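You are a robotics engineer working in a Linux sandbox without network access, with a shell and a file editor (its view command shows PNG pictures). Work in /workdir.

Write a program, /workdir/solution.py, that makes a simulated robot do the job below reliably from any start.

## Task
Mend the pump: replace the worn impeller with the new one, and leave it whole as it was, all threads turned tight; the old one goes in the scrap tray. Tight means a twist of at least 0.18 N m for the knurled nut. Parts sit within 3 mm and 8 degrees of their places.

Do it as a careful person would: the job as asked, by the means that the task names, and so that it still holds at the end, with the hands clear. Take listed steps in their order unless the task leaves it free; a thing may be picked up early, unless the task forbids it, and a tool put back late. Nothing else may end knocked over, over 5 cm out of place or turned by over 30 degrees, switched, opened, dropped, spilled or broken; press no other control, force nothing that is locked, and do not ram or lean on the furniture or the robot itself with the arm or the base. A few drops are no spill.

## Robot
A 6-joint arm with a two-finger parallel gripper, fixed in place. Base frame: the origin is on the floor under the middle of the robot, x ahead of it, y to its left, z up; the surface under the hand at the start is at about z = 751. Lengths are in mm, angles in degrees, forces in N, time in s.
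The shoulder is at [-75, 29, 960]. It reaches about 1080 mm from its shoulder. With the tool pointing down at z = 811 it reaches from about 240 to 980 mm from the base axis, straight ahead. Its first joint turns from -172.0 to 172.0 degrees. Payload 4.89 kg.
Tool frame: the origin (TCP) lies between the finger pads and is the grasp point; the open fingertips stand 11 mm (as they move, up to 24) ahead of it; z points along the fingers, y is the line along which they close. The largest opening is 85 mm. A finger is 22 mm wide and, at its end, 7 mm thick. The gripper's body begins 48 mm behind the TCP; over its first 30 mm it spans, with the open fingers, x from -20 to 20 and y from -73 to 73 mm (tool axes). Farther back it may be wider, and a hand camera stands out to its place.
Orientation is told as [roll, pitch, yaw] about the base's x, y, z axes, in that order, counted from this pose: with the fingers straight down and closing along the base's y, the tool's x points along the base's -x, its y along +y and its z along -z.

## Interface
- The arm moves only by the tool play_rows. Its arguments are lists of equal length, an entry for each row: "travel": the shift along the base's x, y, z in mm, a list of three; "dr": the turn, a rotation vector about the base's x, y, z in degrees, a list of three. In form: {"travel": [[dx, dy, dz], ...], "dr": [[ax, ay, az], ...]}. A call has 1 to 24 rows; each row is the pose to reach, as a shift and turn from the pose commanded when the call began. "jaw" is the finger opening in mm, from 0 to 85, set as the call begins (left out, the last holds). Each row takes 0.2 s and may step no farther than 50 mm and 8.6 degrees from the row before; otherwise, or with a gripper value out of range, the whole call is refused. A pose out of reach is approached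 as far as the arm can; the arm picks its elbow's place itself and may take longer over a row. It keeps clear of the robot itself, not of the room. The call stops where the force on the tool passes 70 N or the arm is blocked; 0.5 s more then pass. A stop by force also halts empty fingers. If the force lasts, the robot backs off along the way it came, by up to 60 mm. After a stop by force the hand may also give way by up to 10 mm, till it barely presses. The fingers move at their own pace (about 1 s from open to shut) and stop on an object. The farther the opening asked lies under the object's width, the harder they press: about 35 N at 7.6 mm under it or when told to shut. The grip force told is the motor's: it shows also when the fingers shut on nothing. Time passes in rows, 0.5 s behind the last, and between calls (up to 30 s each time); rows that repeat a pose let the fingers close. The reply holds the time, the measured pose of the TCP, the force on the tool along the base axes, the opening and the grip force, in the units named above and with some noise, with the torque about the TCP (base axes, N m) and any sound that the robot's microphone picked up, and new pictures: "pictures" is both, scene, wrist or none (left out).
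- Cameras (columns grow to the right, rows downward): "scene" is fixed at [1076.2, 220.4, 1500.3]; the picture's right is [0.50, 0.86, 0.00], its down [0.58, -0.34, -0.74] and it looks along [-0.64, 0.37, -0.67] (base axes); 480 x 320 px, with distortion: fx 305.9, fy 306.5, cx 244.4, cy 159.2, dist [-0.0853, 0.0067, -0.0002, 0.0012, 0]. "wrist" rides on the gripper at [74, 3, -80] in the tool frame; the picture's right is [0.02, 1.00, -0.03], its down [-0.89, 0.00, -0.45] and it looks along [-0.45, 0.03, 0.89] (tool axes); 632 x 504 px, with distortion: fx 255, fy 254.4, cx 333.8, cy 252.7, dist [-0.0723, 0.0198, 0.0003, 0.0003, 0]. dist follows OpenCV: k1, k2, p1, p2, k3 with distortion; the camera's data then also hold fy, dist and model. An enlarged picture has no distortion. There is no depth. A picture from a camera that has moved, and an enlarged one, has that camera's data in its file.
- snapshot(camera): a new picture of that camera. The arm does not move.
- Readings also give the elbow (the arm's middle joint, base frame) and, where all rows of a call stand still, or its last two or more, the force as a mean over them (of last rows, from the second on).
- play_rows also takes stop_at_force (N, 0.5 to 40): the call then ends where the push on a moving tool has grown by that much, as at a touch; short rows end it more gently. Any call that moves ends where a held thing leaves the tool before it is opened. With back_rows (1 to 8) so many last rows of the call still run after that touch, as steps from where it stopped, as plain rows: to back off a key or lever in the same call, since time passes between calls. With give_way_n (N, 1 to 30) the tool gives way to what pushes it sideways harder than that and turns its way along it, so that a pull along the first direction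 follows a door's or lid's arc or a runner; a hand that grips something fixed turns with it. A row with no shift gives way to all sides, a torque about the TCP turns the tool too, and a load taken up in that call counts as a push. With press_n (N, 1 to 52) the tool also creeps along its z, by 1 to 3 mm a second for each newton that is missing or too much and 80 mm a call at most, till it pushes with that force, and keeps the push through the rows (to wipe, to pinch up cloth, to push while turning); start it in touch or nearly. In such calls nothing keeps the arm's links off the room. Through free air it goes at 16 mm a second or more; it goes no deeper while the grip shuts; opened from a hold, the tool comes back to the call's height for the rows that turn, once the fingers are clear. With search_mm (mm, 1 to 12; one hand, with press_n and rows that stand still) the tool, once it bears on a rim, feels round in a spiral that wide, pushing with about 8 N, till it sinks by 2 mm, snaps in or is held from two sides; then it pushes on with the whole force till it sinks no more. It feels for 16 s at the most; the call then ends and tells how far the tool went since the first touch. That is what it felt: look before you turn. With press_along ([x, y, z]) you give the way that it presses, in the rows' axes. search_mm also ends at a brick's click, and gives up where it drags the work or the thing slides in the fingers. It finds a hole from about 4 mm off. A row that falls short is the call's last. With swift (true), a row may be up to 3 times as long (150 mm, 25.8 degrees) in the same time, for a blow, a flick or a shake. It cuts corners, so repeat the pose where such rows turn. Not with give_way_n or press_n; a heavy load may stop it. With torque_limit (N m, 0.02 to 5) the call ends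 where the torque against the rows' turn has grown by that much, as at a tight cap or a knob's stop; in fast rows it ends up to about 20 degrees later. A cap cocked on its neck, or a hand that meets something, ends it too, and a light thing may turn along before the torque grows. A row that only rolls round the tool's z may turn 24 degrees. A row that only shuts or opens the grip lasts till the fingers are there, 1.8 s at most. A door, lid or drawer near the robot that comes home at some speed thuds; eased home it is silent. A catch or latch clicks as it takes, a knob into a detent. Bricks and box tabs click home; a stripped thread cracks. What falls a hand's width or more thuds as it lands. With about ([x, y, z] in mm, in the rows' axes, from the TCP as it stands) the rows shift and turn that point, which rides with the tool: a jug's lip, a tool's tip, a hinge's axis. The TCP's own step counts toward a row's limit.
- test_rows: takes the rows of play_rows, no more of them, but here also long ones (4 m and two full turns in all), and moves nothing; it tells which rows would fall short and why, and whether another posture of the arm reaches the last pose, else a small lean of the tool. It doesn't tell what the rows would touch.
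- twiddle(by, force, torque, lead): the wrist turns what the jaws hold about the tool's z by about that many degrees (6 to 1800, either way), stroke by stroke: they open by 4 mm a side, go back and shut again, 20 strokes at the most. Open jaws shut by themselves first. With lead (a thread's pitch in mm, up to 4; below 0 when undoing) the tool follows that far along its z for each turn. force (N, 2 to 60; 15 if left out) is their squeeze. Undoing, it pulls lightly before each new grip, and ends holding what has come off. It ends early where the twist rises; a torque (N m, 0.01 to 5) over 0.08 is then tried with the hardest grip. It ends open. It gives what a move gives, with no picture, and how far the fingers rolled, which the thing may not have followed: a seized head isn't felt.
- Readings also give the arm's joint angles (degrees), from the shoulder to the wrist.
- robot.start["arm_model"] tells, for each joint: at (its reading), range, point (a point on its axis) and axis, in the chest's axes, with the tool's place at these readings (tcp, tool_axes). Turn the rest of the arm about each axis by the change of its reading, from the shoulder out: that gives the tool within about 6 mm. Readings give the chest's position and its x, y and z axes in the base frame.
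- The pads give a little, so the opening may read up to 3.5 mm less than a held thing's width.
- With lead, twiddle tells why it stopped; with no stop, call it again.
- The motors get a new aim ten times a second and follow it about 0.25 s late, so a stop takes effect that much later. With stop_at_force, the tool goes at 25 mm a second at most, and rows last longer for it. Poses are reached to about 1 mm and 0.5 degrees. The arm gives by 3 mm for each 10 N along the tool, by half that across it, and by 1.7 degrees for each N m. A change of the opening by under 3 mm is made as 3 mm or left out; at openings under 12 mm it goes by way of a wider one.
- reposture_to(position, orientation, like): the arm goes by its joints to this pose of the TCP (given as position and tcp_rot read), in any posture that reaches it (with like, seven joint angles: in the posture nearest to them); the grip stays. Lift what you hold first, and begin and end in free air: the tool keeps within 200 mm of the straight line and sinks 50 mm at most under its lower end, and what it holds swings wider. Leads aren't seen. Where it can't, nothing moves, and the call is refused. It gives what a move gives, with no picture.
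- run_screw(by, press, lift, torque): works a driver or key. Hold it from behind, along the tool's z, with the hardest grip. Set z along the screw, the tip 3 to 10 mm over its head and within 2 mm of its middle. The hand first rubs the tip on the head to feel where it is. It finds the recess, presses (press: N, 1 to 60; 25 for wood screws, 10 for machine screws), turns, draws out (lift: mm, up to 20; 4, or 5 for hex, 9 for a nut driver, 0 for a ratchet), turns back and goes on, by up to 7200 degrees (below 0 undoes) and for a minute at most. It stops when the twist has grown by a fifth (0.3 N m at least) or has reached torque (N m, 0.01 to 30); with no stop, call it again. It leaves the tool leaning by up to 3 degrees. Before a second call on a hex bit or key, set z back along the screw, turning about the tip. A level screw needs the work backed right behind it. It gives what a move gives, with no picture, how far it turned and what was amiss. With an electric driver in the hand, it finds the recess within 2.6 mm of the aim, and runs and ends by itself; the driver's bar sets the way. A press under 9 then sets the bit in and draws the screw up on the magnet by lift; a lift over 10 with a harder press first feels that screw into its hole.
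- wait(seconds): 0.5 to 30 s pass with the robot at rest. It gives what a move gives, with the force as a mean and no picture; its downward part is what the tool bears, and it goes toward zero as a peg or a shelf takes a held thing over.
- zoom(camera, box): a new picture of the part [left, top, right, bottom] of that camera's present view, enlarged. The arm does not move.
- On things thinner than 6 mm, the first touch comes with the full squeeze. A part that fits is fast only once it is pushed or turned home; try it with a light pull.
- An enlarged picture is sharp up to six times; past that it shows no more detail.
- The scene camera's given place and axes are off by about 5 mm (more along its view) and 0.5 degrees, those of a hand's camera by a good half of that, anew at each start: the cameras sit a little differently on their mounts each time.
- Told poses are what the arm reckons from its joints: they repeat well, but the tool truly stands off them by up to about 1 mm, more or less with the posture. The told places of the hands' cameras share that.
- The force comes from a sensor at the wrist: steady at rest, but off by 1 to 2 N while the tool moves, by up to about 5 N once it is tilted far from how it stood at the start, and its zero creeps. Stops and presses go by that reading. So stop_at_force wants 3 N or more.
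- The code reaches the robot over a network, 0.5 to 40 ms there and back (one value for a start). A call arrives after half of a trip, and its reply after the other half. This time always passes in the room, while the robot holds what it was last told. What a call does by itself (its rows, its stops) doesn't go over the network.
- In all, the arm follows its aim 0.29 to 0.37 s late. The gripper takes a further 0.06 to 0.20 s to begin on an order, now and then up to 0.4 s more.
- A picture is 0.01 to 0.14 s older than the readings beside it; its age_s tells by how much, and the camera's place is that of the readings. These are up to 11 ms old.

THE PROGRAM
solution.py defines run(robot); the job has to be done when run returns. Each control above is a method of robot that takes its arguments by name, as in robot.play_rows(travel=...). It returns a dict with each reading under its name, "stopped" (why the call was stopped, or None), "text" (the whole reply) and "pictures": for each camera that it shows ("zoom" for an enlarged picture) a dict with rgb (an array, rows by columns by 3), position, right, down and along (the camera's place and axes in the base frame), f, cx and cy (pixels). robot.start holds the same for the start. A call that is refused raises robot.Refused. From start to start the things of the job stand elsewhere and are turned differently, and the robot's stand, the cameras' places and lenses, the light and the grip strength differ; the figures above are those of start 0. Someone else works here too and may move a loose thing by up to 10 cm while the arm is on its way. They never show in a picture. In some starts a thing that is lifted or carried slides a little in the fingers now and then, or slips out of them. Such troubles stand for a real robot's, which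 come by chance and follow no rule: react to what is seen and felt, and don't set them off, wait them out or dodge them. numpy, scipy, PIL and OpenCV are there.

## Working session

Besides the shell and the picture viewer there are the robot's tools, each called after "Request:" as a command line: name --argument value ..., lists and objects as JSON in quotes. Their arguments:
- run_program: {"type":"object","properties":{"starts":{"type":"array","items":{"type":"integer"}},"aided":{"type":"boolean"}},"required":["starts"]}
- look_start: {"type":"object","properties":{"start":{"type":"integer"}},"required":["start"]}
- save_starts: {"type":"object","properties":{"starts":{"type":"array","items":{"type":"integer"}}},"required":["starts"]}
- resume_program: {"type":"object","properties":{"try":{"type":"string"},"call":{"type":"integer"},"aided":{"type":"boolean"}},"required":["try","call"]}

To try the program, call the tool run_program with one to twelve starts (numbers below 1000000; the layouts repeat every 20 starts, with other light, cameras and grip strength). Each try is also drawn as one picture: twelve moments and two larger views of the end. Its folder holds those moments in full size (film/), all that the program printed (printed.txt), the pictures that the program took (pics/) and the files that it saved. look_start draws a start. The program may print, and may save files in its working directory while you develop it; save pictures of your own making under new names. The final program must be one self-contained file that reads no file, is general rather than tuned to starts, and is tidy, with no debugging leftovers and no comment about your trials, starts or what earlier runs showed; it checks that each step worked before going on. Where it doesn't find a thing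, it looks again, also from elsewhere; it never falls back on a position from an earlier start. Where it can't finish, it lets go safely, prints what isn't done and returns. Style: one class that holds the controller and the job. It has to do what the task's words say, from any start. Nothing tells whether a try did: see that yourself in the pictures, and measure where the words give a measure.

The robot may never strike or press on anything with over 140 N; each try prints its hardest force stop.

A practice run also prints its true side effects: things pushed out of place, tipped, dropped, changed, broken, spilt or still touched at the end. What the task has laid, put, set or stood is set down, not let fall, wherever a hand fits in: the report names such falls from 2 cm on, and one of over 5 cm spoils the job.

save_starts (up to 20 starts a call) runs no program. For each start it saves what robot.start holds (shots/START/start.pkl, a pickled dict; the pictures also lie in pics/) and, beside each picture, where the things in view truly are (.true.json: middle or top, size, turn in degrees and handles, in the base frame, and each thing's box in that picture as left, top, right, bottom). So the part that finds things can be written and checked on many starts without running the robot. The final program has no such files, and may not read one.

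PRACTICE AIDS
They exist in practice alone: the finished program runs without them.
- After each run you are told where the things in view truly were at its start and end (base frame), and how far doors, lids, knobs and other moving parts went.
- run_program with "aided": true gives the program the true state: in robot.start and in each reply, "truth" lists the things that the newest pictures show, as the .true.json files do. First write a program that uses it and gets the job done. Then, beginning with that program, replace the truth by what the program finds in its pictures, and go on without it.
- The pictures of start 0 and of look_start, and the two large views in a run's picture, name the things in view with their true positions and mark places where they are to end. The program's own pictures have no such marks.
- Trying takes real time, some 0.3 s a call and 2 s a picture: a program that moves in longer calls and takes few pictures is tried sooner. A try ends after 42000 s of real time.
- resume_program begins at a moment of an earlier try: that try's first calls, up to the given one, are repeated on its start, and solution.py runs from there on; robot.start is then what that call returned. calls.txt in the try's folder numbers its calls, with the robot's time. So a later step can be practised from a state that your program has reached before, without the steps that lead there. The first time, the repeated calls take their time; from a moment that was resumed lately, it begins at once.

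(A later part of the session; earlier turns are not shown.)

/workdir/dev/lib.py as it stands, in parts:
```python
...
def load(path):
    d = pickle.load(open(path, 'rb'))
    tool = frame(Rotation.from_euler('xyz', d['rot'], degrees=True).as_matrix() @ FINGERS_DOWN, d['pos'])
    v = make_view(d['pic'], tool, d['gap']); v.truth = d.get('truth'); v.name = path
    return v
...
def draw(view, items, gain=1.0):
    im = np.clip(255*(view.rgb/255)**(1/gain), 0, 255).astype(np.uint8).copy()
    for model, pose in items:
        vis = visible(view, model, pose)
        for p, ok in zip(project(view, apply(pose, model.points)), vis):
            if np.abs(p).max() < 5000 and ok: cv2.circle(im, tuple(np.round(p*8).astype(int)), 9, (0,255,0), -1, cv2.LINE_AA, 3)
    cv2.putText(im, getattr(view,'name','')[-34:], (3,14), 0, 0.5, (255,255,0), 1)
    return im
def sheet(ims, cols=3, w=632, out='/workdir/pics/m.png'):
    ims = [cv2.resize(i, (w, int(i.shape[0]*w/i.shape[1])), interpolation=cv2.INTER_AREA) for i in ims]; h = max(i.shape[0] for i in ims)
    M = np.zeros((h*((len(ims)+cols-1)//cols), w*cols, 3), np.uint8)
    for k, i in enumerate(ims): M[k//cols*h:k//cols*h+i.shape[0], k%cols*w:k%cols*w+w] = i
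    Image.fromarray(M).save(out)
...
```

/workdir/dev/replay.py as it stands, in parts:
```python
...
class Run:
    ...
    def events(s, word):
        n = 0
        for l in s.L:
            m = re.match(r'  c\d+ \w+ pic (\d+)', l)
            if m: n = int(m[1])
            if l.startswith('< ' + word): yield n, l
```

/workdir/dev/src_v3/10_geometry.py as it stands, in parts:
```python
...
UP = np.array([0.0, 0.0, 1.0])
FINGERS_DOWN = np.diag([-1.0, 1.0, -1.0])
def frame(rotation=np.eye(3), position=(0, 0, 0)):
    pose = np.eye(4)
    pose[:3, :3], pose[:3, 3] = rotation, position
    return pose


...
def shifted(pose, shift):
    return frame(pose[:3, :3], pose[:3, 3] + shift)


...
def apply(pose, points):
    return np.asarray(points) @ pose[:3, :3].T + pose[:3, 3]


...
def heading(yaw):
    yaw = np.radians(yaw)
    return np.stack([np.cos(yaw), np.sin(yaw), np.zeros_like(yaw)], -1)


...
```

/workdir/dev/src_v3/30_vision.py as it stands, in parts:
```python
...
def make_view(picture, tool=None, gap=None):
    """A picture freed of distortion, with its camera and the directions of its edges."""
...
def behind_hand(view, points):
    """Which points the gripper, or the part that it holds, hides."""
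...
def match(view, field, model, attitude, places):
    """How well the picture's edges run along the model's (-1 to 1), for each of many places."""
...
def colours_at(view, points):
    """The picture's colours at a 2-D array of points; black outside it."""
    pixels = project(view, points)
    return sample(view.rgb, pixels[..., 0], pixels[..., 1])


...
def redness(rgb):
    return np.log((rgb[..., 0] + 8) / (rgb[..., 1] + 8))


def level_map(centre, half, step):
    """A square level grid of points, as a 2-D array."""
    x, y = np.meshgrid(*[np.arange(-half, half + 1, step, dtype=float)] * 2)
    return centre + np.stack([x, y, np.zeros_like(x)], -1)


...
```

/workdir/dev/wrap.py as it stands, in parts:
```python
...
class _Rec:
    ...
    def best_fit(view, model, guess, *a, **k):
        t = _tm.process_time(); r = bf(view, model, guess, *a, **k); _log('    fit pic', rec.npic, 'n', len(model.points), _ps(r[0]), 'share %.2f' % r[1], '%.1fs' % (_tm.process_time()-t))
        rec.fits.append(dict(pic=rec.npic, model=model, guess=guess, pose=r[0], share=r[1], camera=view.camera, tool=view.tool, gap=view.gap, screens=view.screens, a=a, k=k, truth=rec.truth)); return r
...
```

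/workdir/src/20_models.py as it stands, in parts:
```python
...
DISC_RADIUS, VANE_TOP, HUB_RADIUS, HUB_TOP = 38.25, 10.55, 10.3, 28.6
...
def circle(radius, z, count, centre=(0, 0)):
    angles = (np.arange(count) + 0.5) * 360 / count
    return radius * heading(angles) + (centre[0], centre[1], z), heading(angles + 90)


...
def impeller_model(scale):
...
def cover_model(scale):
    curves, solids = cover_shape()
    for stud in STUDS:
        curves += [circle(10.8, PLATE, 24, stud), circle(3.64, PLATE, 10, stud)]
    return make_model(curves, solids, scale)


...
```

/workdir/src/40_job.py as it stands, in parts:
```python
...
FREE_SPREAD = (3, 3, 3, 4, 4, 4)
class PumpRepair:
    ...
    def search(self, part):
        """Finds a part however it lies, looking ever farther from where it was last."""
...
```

View /workdir/pics/m.png

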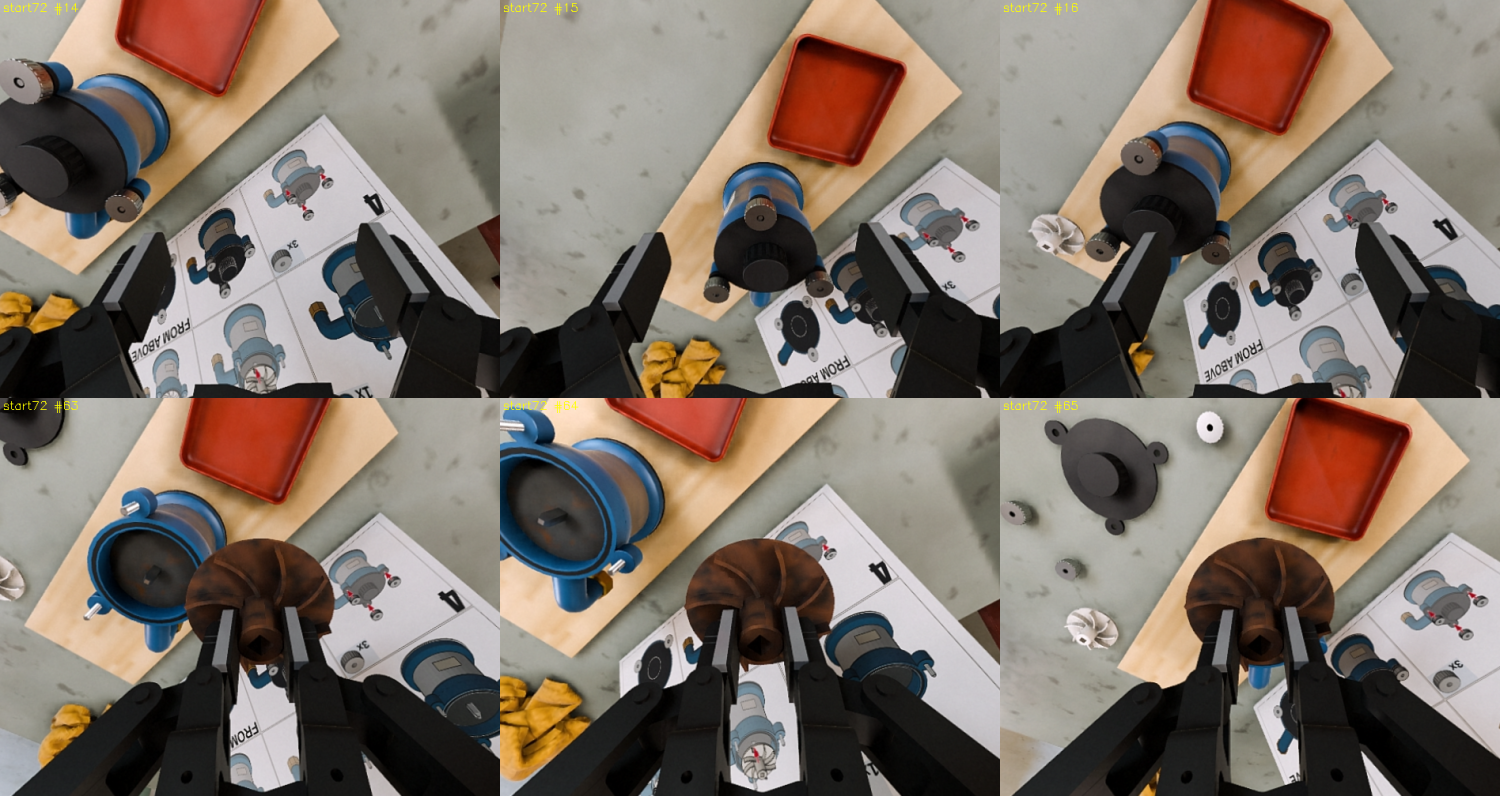

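```bash
cd /workdir && cat > /tmp/a.py <<'E'
exec(open('/workdir/dev/replay.py').read())
R=Run('/workdir/runs/021_start72'); ims=[]
for n in (16,63,65):
    view=R.view(n); points=level_map(np.array([346.67,592.51,786.99]),330,2); rgb=colours_at(view,points); r=redness(rgb)-np.median(redness(view.rgb))
    red=(r>0.45).astype(np.uint8); red = cv2.morphologyEx(red, cv2.MORPH_OPEN, np.ones((2, 2), np.uint8)); red = cv2.morphologyEx(red, cv2.MORPH_CLOSE, np.ones((5, 5), np.uint8))
    for o in cv2.findContours(red, cv2.RETR_EXTERNAL, cv2.CHAIN_APPROX_SIMPLE)[0]:
        b=cv2.minAreaRect(o)
        if min(b[1])>20: print(n,np.round(np.array(b[1])*2),cv2.contourArea(cv2.convexHull(o))/b[1][0]/b[1][1])
    print(view.camera[:3,3],view.focal,view.centre,view.camera[2,2], R.mount)
    ims+=[rgb.astype(np.uint8),np.dstack([red*255]*3)]
sheet(ims,6,260)
E
python3 /tmp/a.py; grep -h "< find_tray" runs/0[12]*/log.txt | sed -E 's/.*\), //; s/\)//' | awk '{printf "%d\n",$1}' | sort -n | uniq -c | tr '\n' ';'; python3 - <<'E'
import json,glob
for f in sorted(glob.glob('/workdir/shots/*/pics/*scene*.true.json')):
    T=json.load(open(f)); T=T if isinstance(T,list) else T.get('things',T)
    print(f.split('/')[3],[(t['name'],t.get('size')) for t in T if 'tray' in t['name'] or 'new imp' in t['name']],end='\n')
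E
```

```text
16 [119. 119.] 0.9207699680976844
[ 334.34  579.74 1072.64] [321.1 321.4] [315.8 242.3] -0.8702464332278355 [-2.25  1.43  4.35  0.27 -0.33 -0.04]
63 [105. 118.] 0.7734396164511951
[ 352.82  604.26 1072.75] [321.1 321.4] [315.8 242.3] -0.8682862888918658 [-2.25  1.43  4.35  0.27 -0.33 -0.04]
65 [119. 119.] 0.9764543541959425
[ 374.78  510.6  1073.05] [321.1 321.4] [315.8 242.3] -0.8684460587975733 [-2.25  1.43  4.35  0.27 -0.33 -0.04]
      1 111;      2 117;     14 118;     15 119;      4 120;      7 121;     11 122;     15 123;      7 124;      3 125;     21 126;      6 127;     24 128;      4 129;     27 132;     14 133;      4 134;0 [('new impeller', [76.0, 76.0, 29.0])]
1 [('new impeller', [81.0, 81.0, 30.0])]
10 [('new impeller', [85.0, 85.0, 32.0])]
11 [('new impeller', [75.0, 75.0, 28.0]), ('scrap tray', [132.0, 132.0, 24.0])]
12 [('new impeller', [78.0, 78.0, 29.0])]
13 [('new impeller', [84.0, 84.0, 31.0]), ('scrap tray', [126.0, 126.0, 22.0])]
14 [('new impeller', [76.0, 76.0, 28.0]), ('scrap tray', [125.0, 125.0, 21.0])]
15 [('new impeller', [84.0, 84.0, 32.0]), ('scrap tray', [124.0, 124.0, 23.0])]
16 [('new impeller', [81.0, 81.0, 30.0])]
17 [('new impeller', [77.0, 77.0, 29.0])]
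18 [('new impeller', [75.0, 75.0, 28.0])]
19 [('new impeller', [82.0, 82.0, 31.0]), ('scrap tray', [124.0, 124.0, 20.0])]
2 [('new impeller', [78.0, 78.0, 29.0])]
3 [('new impeller', [86.0, 86.0, 32.0])]
4 [('new impeller', [81.0, 81.0, 30.0]), ('scrap tray', [119.0, 119.0, 22.0])]
5 [('new impeller', [80.0, 80.0, 30.0])]
6 [('new impeller', [84.0, 84.0, 31.0])]
7 [('new impeller', [87.0, 87.0, 32.0]), ('scrap tray', [127.0, 127.0, 22.0])]
8 [('new impeller', [83.0, 83.0, 31.0])]
9 [('new impeller', [82.0, 82.0, 31.0]), ('scrap tray', [119.0, 119.0, 21.0])]
```

View /workdir/pics/m.png

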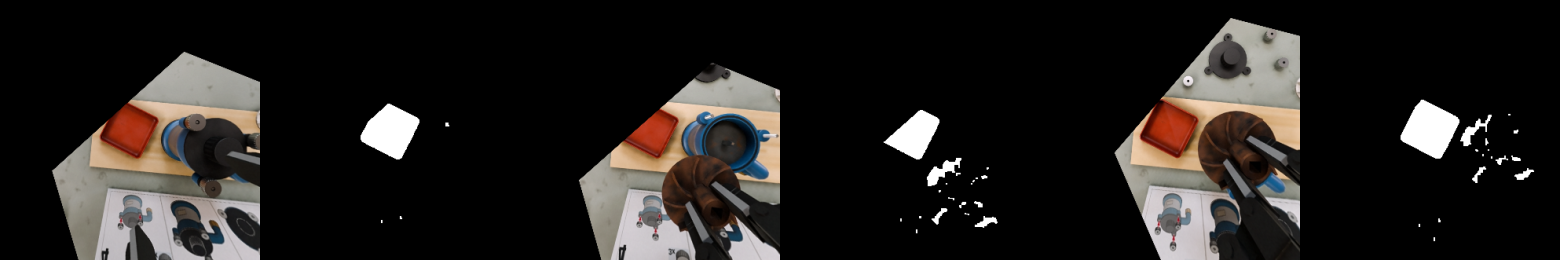

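```bash
cd /workdir && cat > /tmp/a.py <<'E'
exec(open('/workdir/dev/replay.py').read())
rows={}
for f in glob.glob('/workdir/runs/*/rec.pkl')+glob.glob('/workdir/shots/*/start.pkl'):
    r=pickle.load(open(f,'rb')); s=r.get('start',r); w=s['pictures']['wrist']; k=int(re.findall(r'\d+',f)[-1])
    T=frame(Rotation.from_euler('xyz',s['tcp_rot'],degrees=True).as_matrix()@FINGERS_DOWN,s['position']); v=make_view(w); m=np.linalg.inv(T)@v.camera
    tilt=np.degrees(np.arctan2(-m[0,2],m[2,2])); top=tilt-np.degrees(np.arctan(w['cy']/w['f']))
    rows[k]=(round(top,1),k,round(w['f']),w['rgb'].shape[:2],round(w['cy']),round(tilt,1),np.round(m[:3,3]).tolist(),round(w['dist'][0],2))
A=sorted(rows.values()); print(len(A))
for a in A[:4]+A[-10:]: print(a)
P=np.array([a[6] for a in A]); print(P.min(0),P.max(0),min(a[5] for a in A),max(a[5] for a in A),min(a[2] for a in A),max(a[2] for a in A),min(a[4] for a in A),max(a[4] for a in A))
E
python3 /tmp/a.py
```

```text
65
(np.float64(-24.8), 14, 248, (504, 632), 264, np.float64(22.0), [77.0, -2.0, -83.0], np.float64(-0.08))
(np.float64(-24.6), 48, 229, (504, 632), 243, np.float64(22.1), [75.0, 7.0, -81.0], np.float64(-0.03))
(np.float64(-24.2), 51, 246, (504, 632), 248, np.float64(20.9), [76.0, -2.0, -82.0], np.float64(-0.07))
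(np.float64(-22.8), 6, 244, (504, 632), 240, np.float64(21.7), [76.0, 3.0, -82.0], np.float64(-0.01))
(np.float64(-12.2), 104, 298, (504, 632), 254, np.float64(28.2), [78.0, -5.0, -85.0], np.float64(-0.07))
(np.float64(-11.8), 76, 315, (504, 632), 262, np.float64(28.0), [79.0, -1.0, -83.0], np.float64(-0.08))
(np.float64(-11.7), 8, 286, (504, 632), 250, np.float64(29.5), [76.0, -5.0, -82.0], np.float64(-0.02))
(np.float64(-11.3), 17, 306, (504, 632), 257, np.float64(28.7), [75.0, 2.0, -82.0], np.float64(-0.05))
(np.float64(-11.3), 60, 316, (504, 632), 241, np.float64(26.0), [85.0, -1.0, -86.0], np.float64(-0.02))
(np.float64(-11.1), 110, 281, (504, 632), 248, np.float64(30.3), [83.0, 1.0, -82.0], np.float64(-0.02))
(np.float64(-10.8), 106, 286, (504, 632), 243, np.float64(29.6), [79.0, -5.0, -86.0], np.float64(-0.04))
(np.float64(-10.4), 33, 280, (504, 632), 237, np.float64(29.8), [78.0, 2.0, -83.0], np.float64(-0.08))
(np.float64(-9.6), 34, 315, (504, 632), 259, np.float64(29.9), [80.0, -4.0, -84.0], np.float64(-0.02))
(np.float64(-7.8), 72, 321, (504, 632), 243, np.float64(29.2), [79.0, 1.0, -82.0], np.float64(-0.03))
[ 74.  -6. -87.] [ 85.   7. -80.] 20.7 30.4 229 324 237 267
```

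```bash
cd /workdir && n=$(grep -n "not reached" runs/021_start64/log.txt | head -1 | cut -d: -f1); sed -n "$((n-8)),$((n))p" runs/021_start64/log.txt | sed -E 's/ +/ /g' | cut -c1-260; n=$(grep -n "not to be seen in the pump" runs/021_start64/log.txt | head -1 | cut -d: -f1); grep -n -B6 -A3 "< sight worn impeller None" runs/021_start64/log.txt | head -60 | sed -E 's/ +/ /g' | cut -c1-220; grep -n "< identify worn" runs/021_start64/log.txt | cut -c1-150
```

```text
 c497 t 874.7 1 [0. 0. 0.] [0. 0. 0.] -> [548.7, -313.5, 1031.9] [0.1, 0.0, -46.0] j -0.1 F [0.5, -0.1, 0.4] Tz 0.0 gap 85.2 0.0 
 c498 snapshot pic 99 
< free_spot [ 445.27 -399.89 757.79]
 c499 t 876.4 1 [0. 0. 0.] [0. 0. 0.] {'jaw': 30.0} -> [548.7, -313.5, 1031.9] [0.1, 0.0, -46.0] j -0.1 F [0.6, -0.4, 1.0] Tz 0.0 gap 29.9 0.1 
 c500 t 878.9 9 [-79. -58.4 -69.6] [ 51.8 -22. 42.3] -> [470.0, -372.4, 962.7] [54.6, -0.3, 0.2] j -75.4 F [1.2, 2.5, -1.8] Tz 0.12 gap 29.9 0.1 
 c501 t 884.0 22 [ -0.2 0.3 -97.1] [ 0.2 0.2 -0.1] {'stop_at_force': 5} -> [470.4, -372.0, 865.0] [55.0, 0.0, 0.3] j -75.3 F [0.1, 2.1, -0.4] Tz -0.01 gap 29.9 0.0 
 c502 t 887.2 15 [ -0.1 0.2 -66.2] [ 0.2 0.1 -0.1] {'stop_at_force': 5} -> [469.9, -372.0, 817.9] [55.0, 0.0, 0.2] j -75.3 F [1.3, 1.6, 1.1] Tz 0.09 gap 29.6 0.1 stopped in row 13: the force on the tool changed by as much as was asked; the commanded pose now l
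 c503 t 888.3 2 [ 0.1 -16.4 11.5] [0. 0. 0.] -> [469.9, -387.8, 829.4] [55.0, 0.0, 0.3] j -75.7 F [1.1, 2.5, -0.5] Tz 0.09 gap 29.9 0.0 
! turn_over the cover was not reached, for the hand met something
1158- c720 zoom pic 164 [109, 32, 522, 362]
1159- fit pic 164 n 290 [ 633.57 -367.94 882.28] yaw -83.3 tilt 0.0 share 0.67 0.0s
1160-< sight_pump [ 633.57 -367.94 882.28] yaw -83.3 tilt 0.0 lifts [7. 7. 7.]
1161-> sight worn impeller 
1162- c721 zoom pic 165 [208, 105, 424, 277]
1163- fit pic 165 n 200 [ 633.59 -367.94 864.76] yaw -83.4 tilt 0.1 share 0.42 0.0s
1164:< sight worn impeller None 
1165-> back_off
1166- c722 t 1277.4 1 [0. 0. 0.] [0. 0. 0.] -> [658.3, -392.1, 972.0] [-0.1, 0.1, -43.7] j -0.3 F [0.3, 0.4, 0.8] Tz -0.01 gap 85.2 0.0 
1167-> sight_pump
```

```bash
cd /workdir && cat > dev/shares.py <<'E'
import glob,re,sys,collections,numpy as np
D=collections.defaultdict(list)
for f in sorted(glob.glob('/workdir/runs/%s_start*/log.txt'%sys.argv[1])):
    L=open(f).read().split('\n'); ctx=''; step=''; hold=False
    for i,l in enumerate(L):
        if l.startswith('> attempt'): step=re.sub(r' \d','',l[10:].strip())
        if l.startswith('> '): 
            hold = L[i-1].startswith('> check_hold'); ctx=re.sub(r'(first|second|third) | [\d.]+','',l[2:].strip())+(' (held)' if hold else '')
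        m=re.match(r'    fit pic (\d+) n (\d+).*share ([\d.]+)',l)
        if m and (ctx!='survey' or 1): D[(step,ctx,int(m[2]) if 'pump' not in ctx else 0)].append((float(m[3]),f.split('/')[3][1:].replace('_start','s'),int(m[1])))
for k,v in D.items():
    v.sort(); print(k,len(v),'med %.2f'%np.median([x[0] for x in v]),' '.join('%.2f:%s#%d'%x for x in [x for x in v if x[0]>0.22][:5]))
E
python3 dev/shares.py '0[12][1-9]' | cut -c1-200
```

```text
('', 'survey', 270) 240 med 0.26 0.23:11s13#3 0.23:11s4#2 0.24:11s1#2 0.25:11s10#2 0.26:11s18#2
('', 'sight new impeller', 200) 23 med 0.81 0.71:11s13#44 0.71:11s13#48 0.72:11s13#9 0.74:11s13#43 0.75:11s13#50
('', 'sight_pump', 0) 39 med 0.75 0.64:11s16#26 0.65:11s16#20 0.69:11s13#31 0.69:11s13#36 0.69:11s18#21
('', 'sight cover', 216) 19 med 0.74 0.63:11s13#32 0.66:11s16#40 0.66:11s2#33 0.69:11s1#32 0.69:11s13#57
('', 'sight cover (held)', 216) 9 med 0.73 0.68:11s13#58 0.69:11s13#34 0.70:11s16#42 0.71:11s2#49 0.73:11s2#35
('', 'sight worn impeller', 200) 10 med 0.61 0.50:11s14#38 0.53:11s16#46 0.56:11s13#38 0.60:11s16#45 0.61:11s13#37
('', 'sight new impeller (held)', 200) 6 med 0.63 0.57:11s13#47 0.58:11s13#45 0.62:11s13#51 0.64:11s14#45 0.65:11s2#44
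('x ', 'sight nut', 100) 7 med 0.82 0.71:11s19#21 0.73:11s18#26 0.80:11s5#21 0.82:11s10#21 0.82:11s10#24
('x ', 'sight nut (held)', 100) 2 med 0.85 0.83:11s18#28 0.88:11s10#23
('x ', 'sight_pump', 0) 16 med 0.71 0.61:11s19#28 0.65:11s10#40 0.66:11s10#45 0.68:11s10#30 0.68:11s4#32
('x ', 'sight cover', 216) 7 med 0.69 0.61:11s19#29 0.65:11s4#33 0.66:11s5#33 0.69:11s10#41 0.75:11s10#59
('x ', 'sight cover (held)', 216) 2 med 0.73 0.72:11s10#61 0.74:11s10#43
('x ', 'sight worn impeller', 200) 2 med 0.57 0.54:11s10#47 0.60:11s10#46
('x ', 'sight new impeller', 200) 2 med 0.75 0.72:11s10#53 0.78:11s10#52
('x ', 'sight new impeller (held)', 200) 1 med 0.59 0.59:11s10#54
('', 'sight nut (held)', 100) 1 med 0.77 0.77:11s16#27
('', 'sight nut', 100) 1 med 0.84 0.84:11s16#28
('find the pump', 'survey', 270) 1180 med 0.24 0.23:12s24#2 0.23:12s30#3 0.23:17s52#2 0.23:18s41#2 0.23:18s52#2
('find the new impeller and the tray', 'sight new impeller', 200) 59 med 0.80 0.67:17s49#13 0.67:21s64#13 0.68:18s49#13 0.73:12s33#9 0.73:17s48#13
('take off nut', 'sight_pump', 0) 173 med 0.75 0.54:17s43#43 0.58:14s43#27 0.60:18s43#27 0.60:18s43#41 0.62:14s52#49
('take off nut', 'sight nut (held)', 100) 130 med 0.82 0.64:17s49#71 0.72:12s26#22 0.74:12s26#14 0.74:12s29#18 0.75:12s26#18
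('take off nut', 'sight nut', 100) 174 med 0.85 0.40:17s41#60 0.42:17s41#72 0.52:14s43#843 0.53:14s52#47 0.56:14s43#23
('take off the cover', 'sight_pump', 0) 52 med 0.70 0.58:17s55#48 0.61:17s43#109 0.61:18s43#57 0.65:17s47#47 0.65:21s64#44
('take off the cover', 'sight cover', 216) 80 med 0.71 0.46:17s47#55 0.53:12s26#26 0.58:17s55#49 0.60:14s46#39 0.62:21s64#47
('take off the cover', 'sight cover (held)', 216) 46 med 0.71 0.62:12s26#27 0.64:21s66#46 0.65:19s107#37 0.66:17s49#76 0.67:14s46#40
('put the worn impeller in the tray', 'sight_pump', 0) 75 med 0.68 0.65:17s55#52 0.66:12s21#29 0.66:18s43#61 0.66:18s55#42 0.67:17s43#113
('put the worn impeller in the tray', 'sight worn impeller', 200) 181 med 0.64 0.42:21s64#165 0.43:21s64#167 0.47:17s47#60 0.48:17s43#115 0.49:17s49#79
('put the worn impeller in the tray', 'sight worn impeller (held)', 200) 66 med 0.58 0.47:21s64#170 0.49:17s51#71 0.50:19s107#43 0.51:18s49#91 0.51:19s103#40
('fit the new impeller', 'sight_pump', 0) 102 med 0.68 0.61:17s55#59 0.63:12s21#44 0.63:12s33#37 0.64:12s27#44 0.64:18s55#49
('fit the new impeller', 'sight new impeller', 200) 401 med 0.74 0.35:17s47#100 0.42:17s51#113 0.45:17s49#143 0.46:17s47#101 0.47:17s49#138
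('fit the new impeller', 'sight new impeller (held)', 200) 118 med 0.63 0.51:12s21#41 0.51:17s43#135 0.52:17s47#80 0.52:21s64#176 0.53:12s33#40
('put the cover back', 'sight_pump', 0) 69 med 0.68 0.57:18s55#214 0.61:12s26#46 0.61:18s55#97 0.62:18s55#417 0.63:18s55#156
('put the cover back', 'sight cover', 216) 99 med 0.67 0.50:12s26#52 0.51:21s73#91 0.55:21s64#186 0.56:14s46#86 0.56:21s76#88
('put the cover back', 'sight cover (held)', 216) 117 med 0.65 0.47:12s26#51 0.48:21s76#87 0.49:21s66#82 0.50:21s73#90 0.51:21s60#76
('screw on nut', 'sight_pump', 0) 161 med 0.66 0.58:12s20#68 0.58:12s26#72 0.58:12s26#78 0.58:12s26#84 0.58:12s26#90
('screw on nut', 'sight nut', 100) 74 med 0.81 0.25:12s34#60 0.57:12s26#54 0.62:12s34#62 0.65:12s24#54 0.66:12s22#68
('screw on nut', 'sight nut (held)', 100) 377 med 0.83 0.63:21s64#197 0.64:19s103#67 0.66:19s102#75 0.67:18s49#149 0.67:19s103#61
('screw on nut', 'sight nut (held)', 56) 120 med 0.79 0.70:21s64#196 0.72:18s49#148 0.72:19s107#77 0.73:12s20#65 0.73:18s49#142
('tighten nut', 'sight_pump', 0) 93 med 0.66 0.56:21s66#102 0.56:21s66#103 0.57:18s56#144 0.57:18s56#145 0.57:21s66#104
('let go', 'sight nut (held)', 100) 4 med 0.81 0.72:12s26#92 0.80:12s21#92 0.81:12s36#91 0.85:12s27#92
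('let go', 'sight nut', 100) 4 med 0.85 0.81:12s26#93 0.82:12s21#93 0.89:12s36#92 0.93:12s27#93
('screw on nut', 'sight nut', 212) 2 med 0.65 0.64:14s46#119 0.65:14s46#125
('take off nut', 'sight nut', 212) 1 med 0.59 0.59:14s52#38
('take off nut', 'sight nut', 213) 23 med 0.68 0.39:17s55#46 0.48:17s57#29 0.51:17s47#31 0.58:17s41#78 0.61:17s43#95
('fit the new impeller', 'sight new impeller', 132) 2 med 0.68 0.65:17s55#87 0.71:17s55#88
('take off nut', 'sight nut ', 216) 9 med 0.71 0.63:18s52#53 0.65:18s55#34 0.69:18s56#59 0.70:18s56#52 0.71:18s41#28
('take off nut', 'sight nut ', 100) 8 med 0.74 0.69:18s41#35 0.69:18s43#53 0.74:18s56#66 0.74:18s57#44 0.75:18s43#23
('take off the cover', 'sight cover ', 216) 37 med 0.68 0.57:19s106#30 0.58:21s66#45 0.61:18s55#39 0.62:21s64#45 0.62:21s64#49
('put the worn impeller in the tray', 'sight worn impeller ', 200) 40 med 0.59 0.43:21s64#168 0.48:18s43#63 0.48:19s103#38 0.50:18s49#78 0.52:18s49#85
('fit the new impeller', 'sight new impeller ', 200) 38 med 0.77 0.66:21s64#174 0.68:18s49#107 0.69:18s49#95 0.71:18s57#75 0.71:19s103#44
('put the cover back', 'sight cover ', 216) 57 med 0.62 0.48:18s55#149 0.48:18s55#488 0.49:18s55#157 0.49:18s55#215 0.49:18s55#223
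('screw on nut', 'sight nut ', 100) 90 med 0.85 0.25:18s43#124 0.25:18s43#154 0.68:18s49#198 0.74:18s43#136 0.74:18s43#160
('screw on nut', 'sight nut ', 216) 4 med 0.70 0.63:18s49#172 0.70:18s41#454 0.70:18s49#191 0.73:18s57#120
('take off nut', 'sight nut', 216) 2 med 0.79 0.78:18s52#62 0.79:18s55#36
('find the new impeller and the tray', 'sight new impeller ', 200) 8 med 0.79 0.67:21s64#17 0.77:21s66#17 0.77:21s76#16 0.79:21s69#18 0.79:21s75#17
('take off nut', 'sight new impeller', 200) 9 med 0.86 0.77:21s69#27 0.80:21s64#30 0.83:21s75#30 0.84:21s60#24 0.86:21s69#24
('put the worn impeller in the tray', 'sight cover', 112) 8 med 0.74 0.65:21s64#156 0.67:21s64#98 0.70:21s75#55 0.71:21s76#60 0.78:21s66#55
('put the worn impeller in the tray', 'sight cover', 216) 10 med 0.70 0.62:21s64#163 0.66:21s69#52 0.66:21s75#65 0.67:21s75#62 0.70:21s66#62
('take off nut', 'sight new impeller', 132) 5 med 0.81 0.72:21s64#23 0.72:21s75#23 0.81:21s66#23 0.81:21s73#23 0.81:21s76#22
('take off nut', 'sight new impeller ', 200) 1 med 0.81 0.81:21s69#25
('put the worn impeller in the tray', 'sight cover ', 216) 2 med 0.69 0.68:21s75#63 0.69:21s72#57
('let go', 'sight worn impeller (held)', 200) 1 med 0.71 0.71:21s72#159
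('let go', 'sight worn impeller', 200) 1 med 0.73 0.73:21s72#160
```

```bash
cd /workdir && cat > /tmp/a.py <<'E'
exec(open('/workdir/dev/replay.py').read())
ims=[]
for d,n in (('021_start64',165),('021_start64',170),('021_start76',87),('012_start26',51),('019_start103',38),('021_start66',102)):
    R=Run('/workdir/runs/'+d); F=[f for f in pickle.load(open(R.d+'/rec.pkl','rb'))['fits'] if f['pic']==n][-1]; v=R.view(n); print(d,v.grain,F['share'])
    ims.append(draw(v,[],1.0))
sheet(ims,3,500)
E
python3 /tmp/a.py; cat > dev/t11.py <<'E'
exec(open('/workdir/dev/replay.py').read())
from multiprocessing import Pool
import collections
cv2.setNumThreads(1)
def one(d):
    R=Run(d); F=pickle.load(open(d+'/rec.pkl','rb'))['fits']; out=[]; rng=np.random.default_rng(1)
    for f in F:
        n=len(f['model'].points); kind={100:'nut',200:'impeller',216:'cover',290:'open'}.get(n)
        if not kind or f['model'].flanked: continue
        v=R.view(f['pic']); v.screens=f['screens']
        if f['share']>0.3:
            out.append((kind,'pos',best_fit(v,f['model'],f['guess'],*f['a'],**f['k'])[1]))
            g=shifted(f['pose'],(30 if kind=='nut' else 22)*heading(rng.uniform(0,360))); out.append((kind,'off',best_fit(v,f['model'],g,*f['a'],**f['k'])[1]))
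            if kind=='open':
                out.append(('cover','on open pump',best_fit(v,cover_model(R.scale),f['pose'],4,FREE_SPREAD,range(-9,10,3),range(0,22,3))[1]))
                out.append(('impeller','in pump (either)',best_fit(v,impeller_model(R.scale),shifted(f['pose'],-17*R.scale*UP),3,FREE_SPREAD,range(0,90,3),range(0,16,3))[1]))
    return out
with Pool(2) as P: res=P.map(one,sorted(glob.glob('/workdir/runs/019_start*')+glob.glob('/workdir/runs/021_start*')))
D=collections.defaultdict(list)
for r in res:
    for k,w,s in r: D[k,w].append(s)
for k in sorted(D): v=np.sort(D[k]); print(k,len(v),v if 'either' in k[1] else (v[:5],np.median(v).round(2),v[-5:]))
E
python3 dev/t11.py
```

```text
021_start64 0.0010093882447108626 0.41734163606419555
021_start64 0.0006743682897649705 0.4726213200861536
021_start76 0.00016164049156941473 0.4827687559782941
012_start26 0.0005129967466928065 0.46979910975104877
019_start103 0.000987636623904109 0.4834069660318314
021_start66 0.00011570640344871208 0.5570864803587565
('cover', 'off') 184 (array([0.03, 0.04, 0.05, 0.05, 0.05]), np.float64(0.08), array([0.14, 0.15, 0.15, 0.15, 0.15]))
('cover', 'on open pump') 82 (array([0.23, 0.23, 0.23, 0.25, 0.25]), np.float64(0.34), array([0.46, 0.46, 0.46, 0.46, 0.48]))
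('cover', 'pos') 184 (array([0.48, 0.5 , 0.5 , 0.51, 0.51]), np.float64(0.68), array([0.76, 0.76, 0.76, 0.77, 0.77]))
('impeller', 'in pump (either)') 82 [0.13 0.19 0.2  0.26 0.27 0.27 0.27 0.27 0.28 0.28 0.28 0.28 0.29 0.29 0.29 0.29 0.29 0.29 0.29 0.29 0.42 0.44 0.53 0.54 0.56 0.56 0.59 0.59 0.6  0.6  0.6  0.61 0.61 0.62 0.62 0.64 0.64 0.65 0.66
 0.66 0.66 0.66 0.66 0.67 0.67 0.67 0.67 0.71 0.72 0.73 0.73 0.74 0.74 0.75 0.75 0.75 0.75 0.76 0.76 0.76 0.77 0.77 0.77 0.77 0.78 0.78 0.78 0.78 0.78 0.79 0.79 0.79 0.79 0.79 0.8  0.8  0.8  0.8
 0.81 0.81 0.81 0.82]
('impeller', 'off') 246 (array([0.07, 0.07, 0.08, 0.08, 0.08]), np.float64(0.12), array([0.19, 0.19, 0.19, 0.19, 0.22]))
('impeller', 'pos') 246 (array([0.42, 0.43, 0.43, 0.48, 0.48]), np.float64(0.68), array([0.88, 0.88, 0.88, 0.89, 0.89]))
('nut', 'off') 355 (array([0., 0., 0., 0., 0.]), np.float64(0.13), array([0.34, 0.36, 0.36, 0.37, 0.41]))
('nut', 'pos') 355 (array([0.63, 0.64, 0.66, 0.67, 0.7 ]), np.float64(0.84), array([0.91, 0.91, 0.92, 0.92, 0.92]))
('open', 'off') 82 (array([0.08, 0.08, 0.08, 0.08, 0.08]), np.float64(0.11), array([0.13, 0.14, 0.14, 0.14, 0.15]))
('open', 'pos') 82 (array([0.65, 0.65, 0.65, 0.65, 0.65]), np.float64(0.69), array([0.73, 0.74, 0.74, 0.74, 0.75]))
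```

View /workdir/pics/m.png

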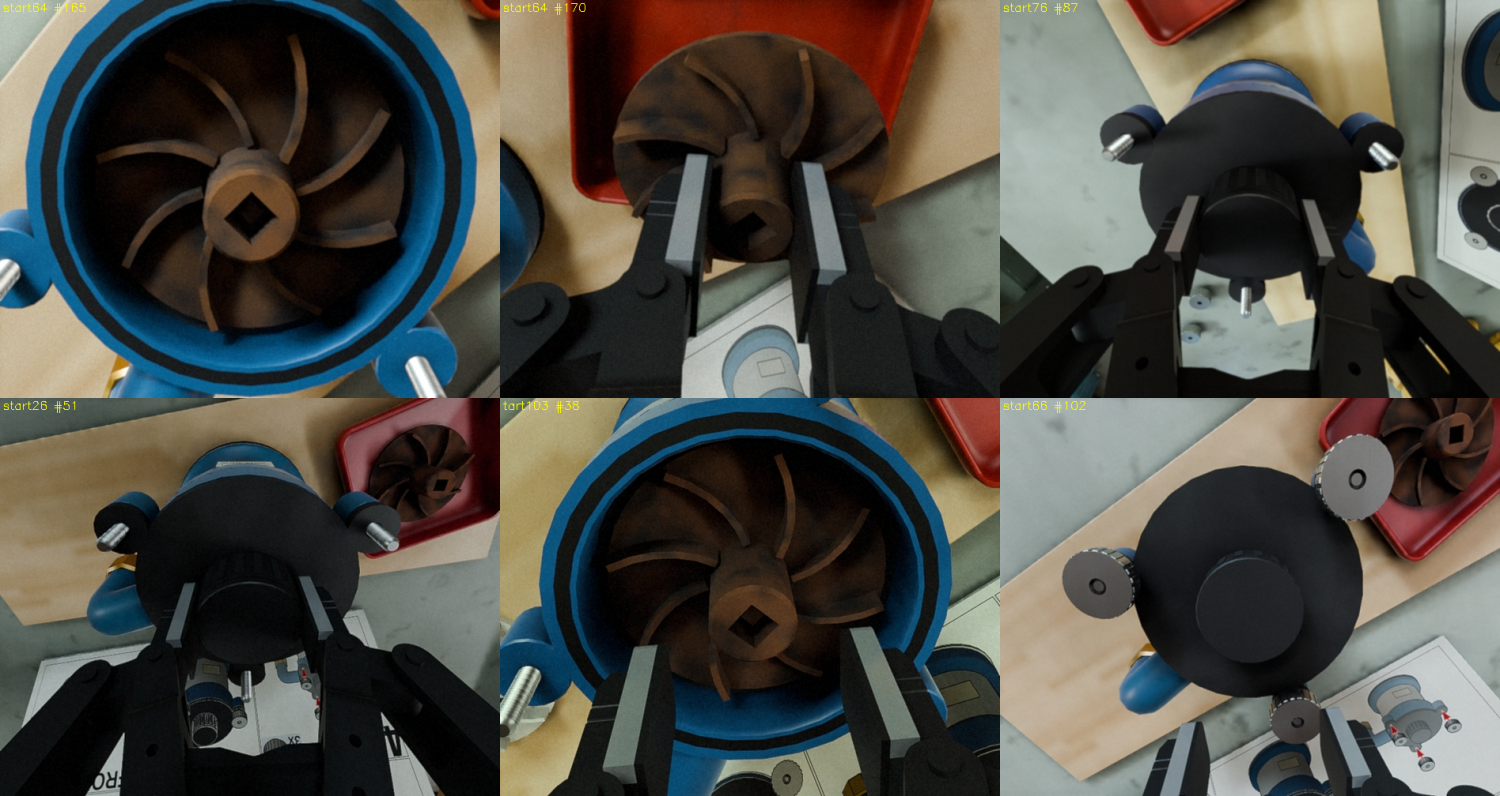

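```bash
cd /workdir && cat > dev/t12.py <<'E'
exec(open('/workdir/dev/replay.py').read())
from multiprocessing import Pool
import collections
cv2.setNumThreads(1)
def one(d):
    try: R=Run(d)
    except StopIteration: return []
    F={f['pic']:f for f in pickle.load(open(d+'/rec.pkl','rb'))['fits']}; out=[]; seen=collections.Counter()
    for n,l in R.events('sight '):
        if 'impeller' in l and 'None' not in l and seen[l[8:11]]<12:
            seen[l[8:11]]+=1; f=F[n]; v=R.view(n); v.screens=f['screens']; disc=apply(f['pose'],circle(25*R.scale,VANE_TOP*R.scale,40)[0])
            rgb=np.median(colours_at(v,disc[None,~behind_hand(v,disc)]),(0,1)); out+=[(l[8:11]+' red',redness(rgb),v.name),(l[8:11]+' max',rgb.max(),v.name),(l[8:11]+' g',rgb[1],v.name)]
    for n,l in list(R.events('find_tray'))[:1]:
        v=R.view(n); c=np.array(re.search(r'\[(.*?)\]',l)[1].split(','),float); m=np.median(redness(v.rgb))
        out.append(('tray',np.median(redness(colours_at(v,level_map(c,40,4))))-m,v.name))
        ring=colours_at(v,(c+circle(97,0,60)[0])[None]); out.append(('board',np.percentile(redness(ring),85)-m,v.name))
    S=[(int(m[1]),float(m[2])) for l in R.L[:next(i for i,l in enumerate(R.L) if l.startswith('< survey'))] for m in [re.match(r'    fit pic (\d+) n 270.*share ([\d.]+)',l)] if m]
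    last=S[-1][0]; out+=[('discover',max(s for p,s in S if p==last-4),d[-11:]),('survey',min(s for p,s in S[-4:]),d[-11:]),('pics',last,d[-11:])]
    out+=[('discover neg',max(s for p,s in S if p<last-5),d[-11:])] if last>7 else []
    return out
with Pool(2) as P: res=P.map(one,sorted(glob.glob('/workdir/runs/01[12479]_start*')+glob.glob('/workdir/runs/02[1-9]_start*')))
D=collections.defaultdict(list)
for r in res:
    for k,s,w in r: D[k].append((round(float(s),2),w))
for k in sorted(D): v=sorted(D[k]); print(k,len(v),v[:3],v[len(v)//2][0],v[-3:])
E
python3 dev/t12.py
```

```text
board 63 [(0.1, 'start13 #11'), (0.1, 'start25 #11'), (0.1, 'start41 #15')] 0.15 [(0.22, 'start55 #15'), (0.24, 'start69 #16'), (0.27, 'tart109 #15')]
discover 63 [(0.68, '017_start49'), (0.68, '017_start55'), (0.69, '/011_start6')] 0.74 [(0.8, '012_start27'), (0.8, '19_start100'), (0.81, '021_start60')]
new g 427 [(65.54, 'start51 #91'), (69.67, 'start64 #178'), (76.5, 'start69 #65')] 136.72 [(216.67, 'start55 #87'), (217.03, 'start55 #88'), (217.56, 'start53 #92')]
new max 427 [(73.98, 'start64 #178'), (74.13, 'start51 #91'), (79.7, 'start69 #65')] 141.56 [(222.86, 'start53 #92'), (235.73, 'start55 #88'), (236.0, 'start55 #87')]
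new red 427 [(-0.08, 'start24 #43'), (-0.08, 'start49 #120'), (-0.08, 'start49 #122')] 0.03 [(0.15, 'start55 #61'), (0.15, 'tart109 #44'), (0.16, 'start47 #73')]
pics 63 [(7.0, '/011_start1'), (7.0, '/011_start2'), (7.0, '/011_start4')] 7.0 [(7.0, '19_start109'), (7.0, '19_start110'), (7.0, '19_start111')]
survey 63 [(0.5, '017_start55'), (0.51, '014_start55'), (0.57, '19_start102')] 0.64 [(0.68, '021_start72'), (0.69, '/011_start5'), (0.69, '19_start110')]
tray 63 [(0.68, 'start41 #15'), (0.69, 'start41 #15'), (0.8, 'start13 #11')] 1.1 [(1.37, 'tart109 #15'), (1.39, 'start64 #15'), (1.47, 'start26 #11')]
wor g 245 [(7.5, 'start69 #55'), (7.78, 'tart109 #37'), (8.75, 'start64 #167')] 27.48 [(66.95, 'start53 #85'), (68.15, 'start48 #54'), (71.31, 'tart111 #38')]
wor max 245 [(15.9, 'start69 #55'), (16.92, 'tart101 #34'), (17.71, 'tart101 #35')] 44.27 [(101.29, 'start48 #54'), (102.32, 'start53 #85'), (115.52, 'tart111 #38')]
wor red 245 [(0.11, 'start49 #98'), (0.12, 'start57 #65'), (0.16, 'start64 #170')] 0.38 [(0.59, 'tart109 #35'), (0.59, 'tart111 #35'), (0.6, 'start47 #60')]
```

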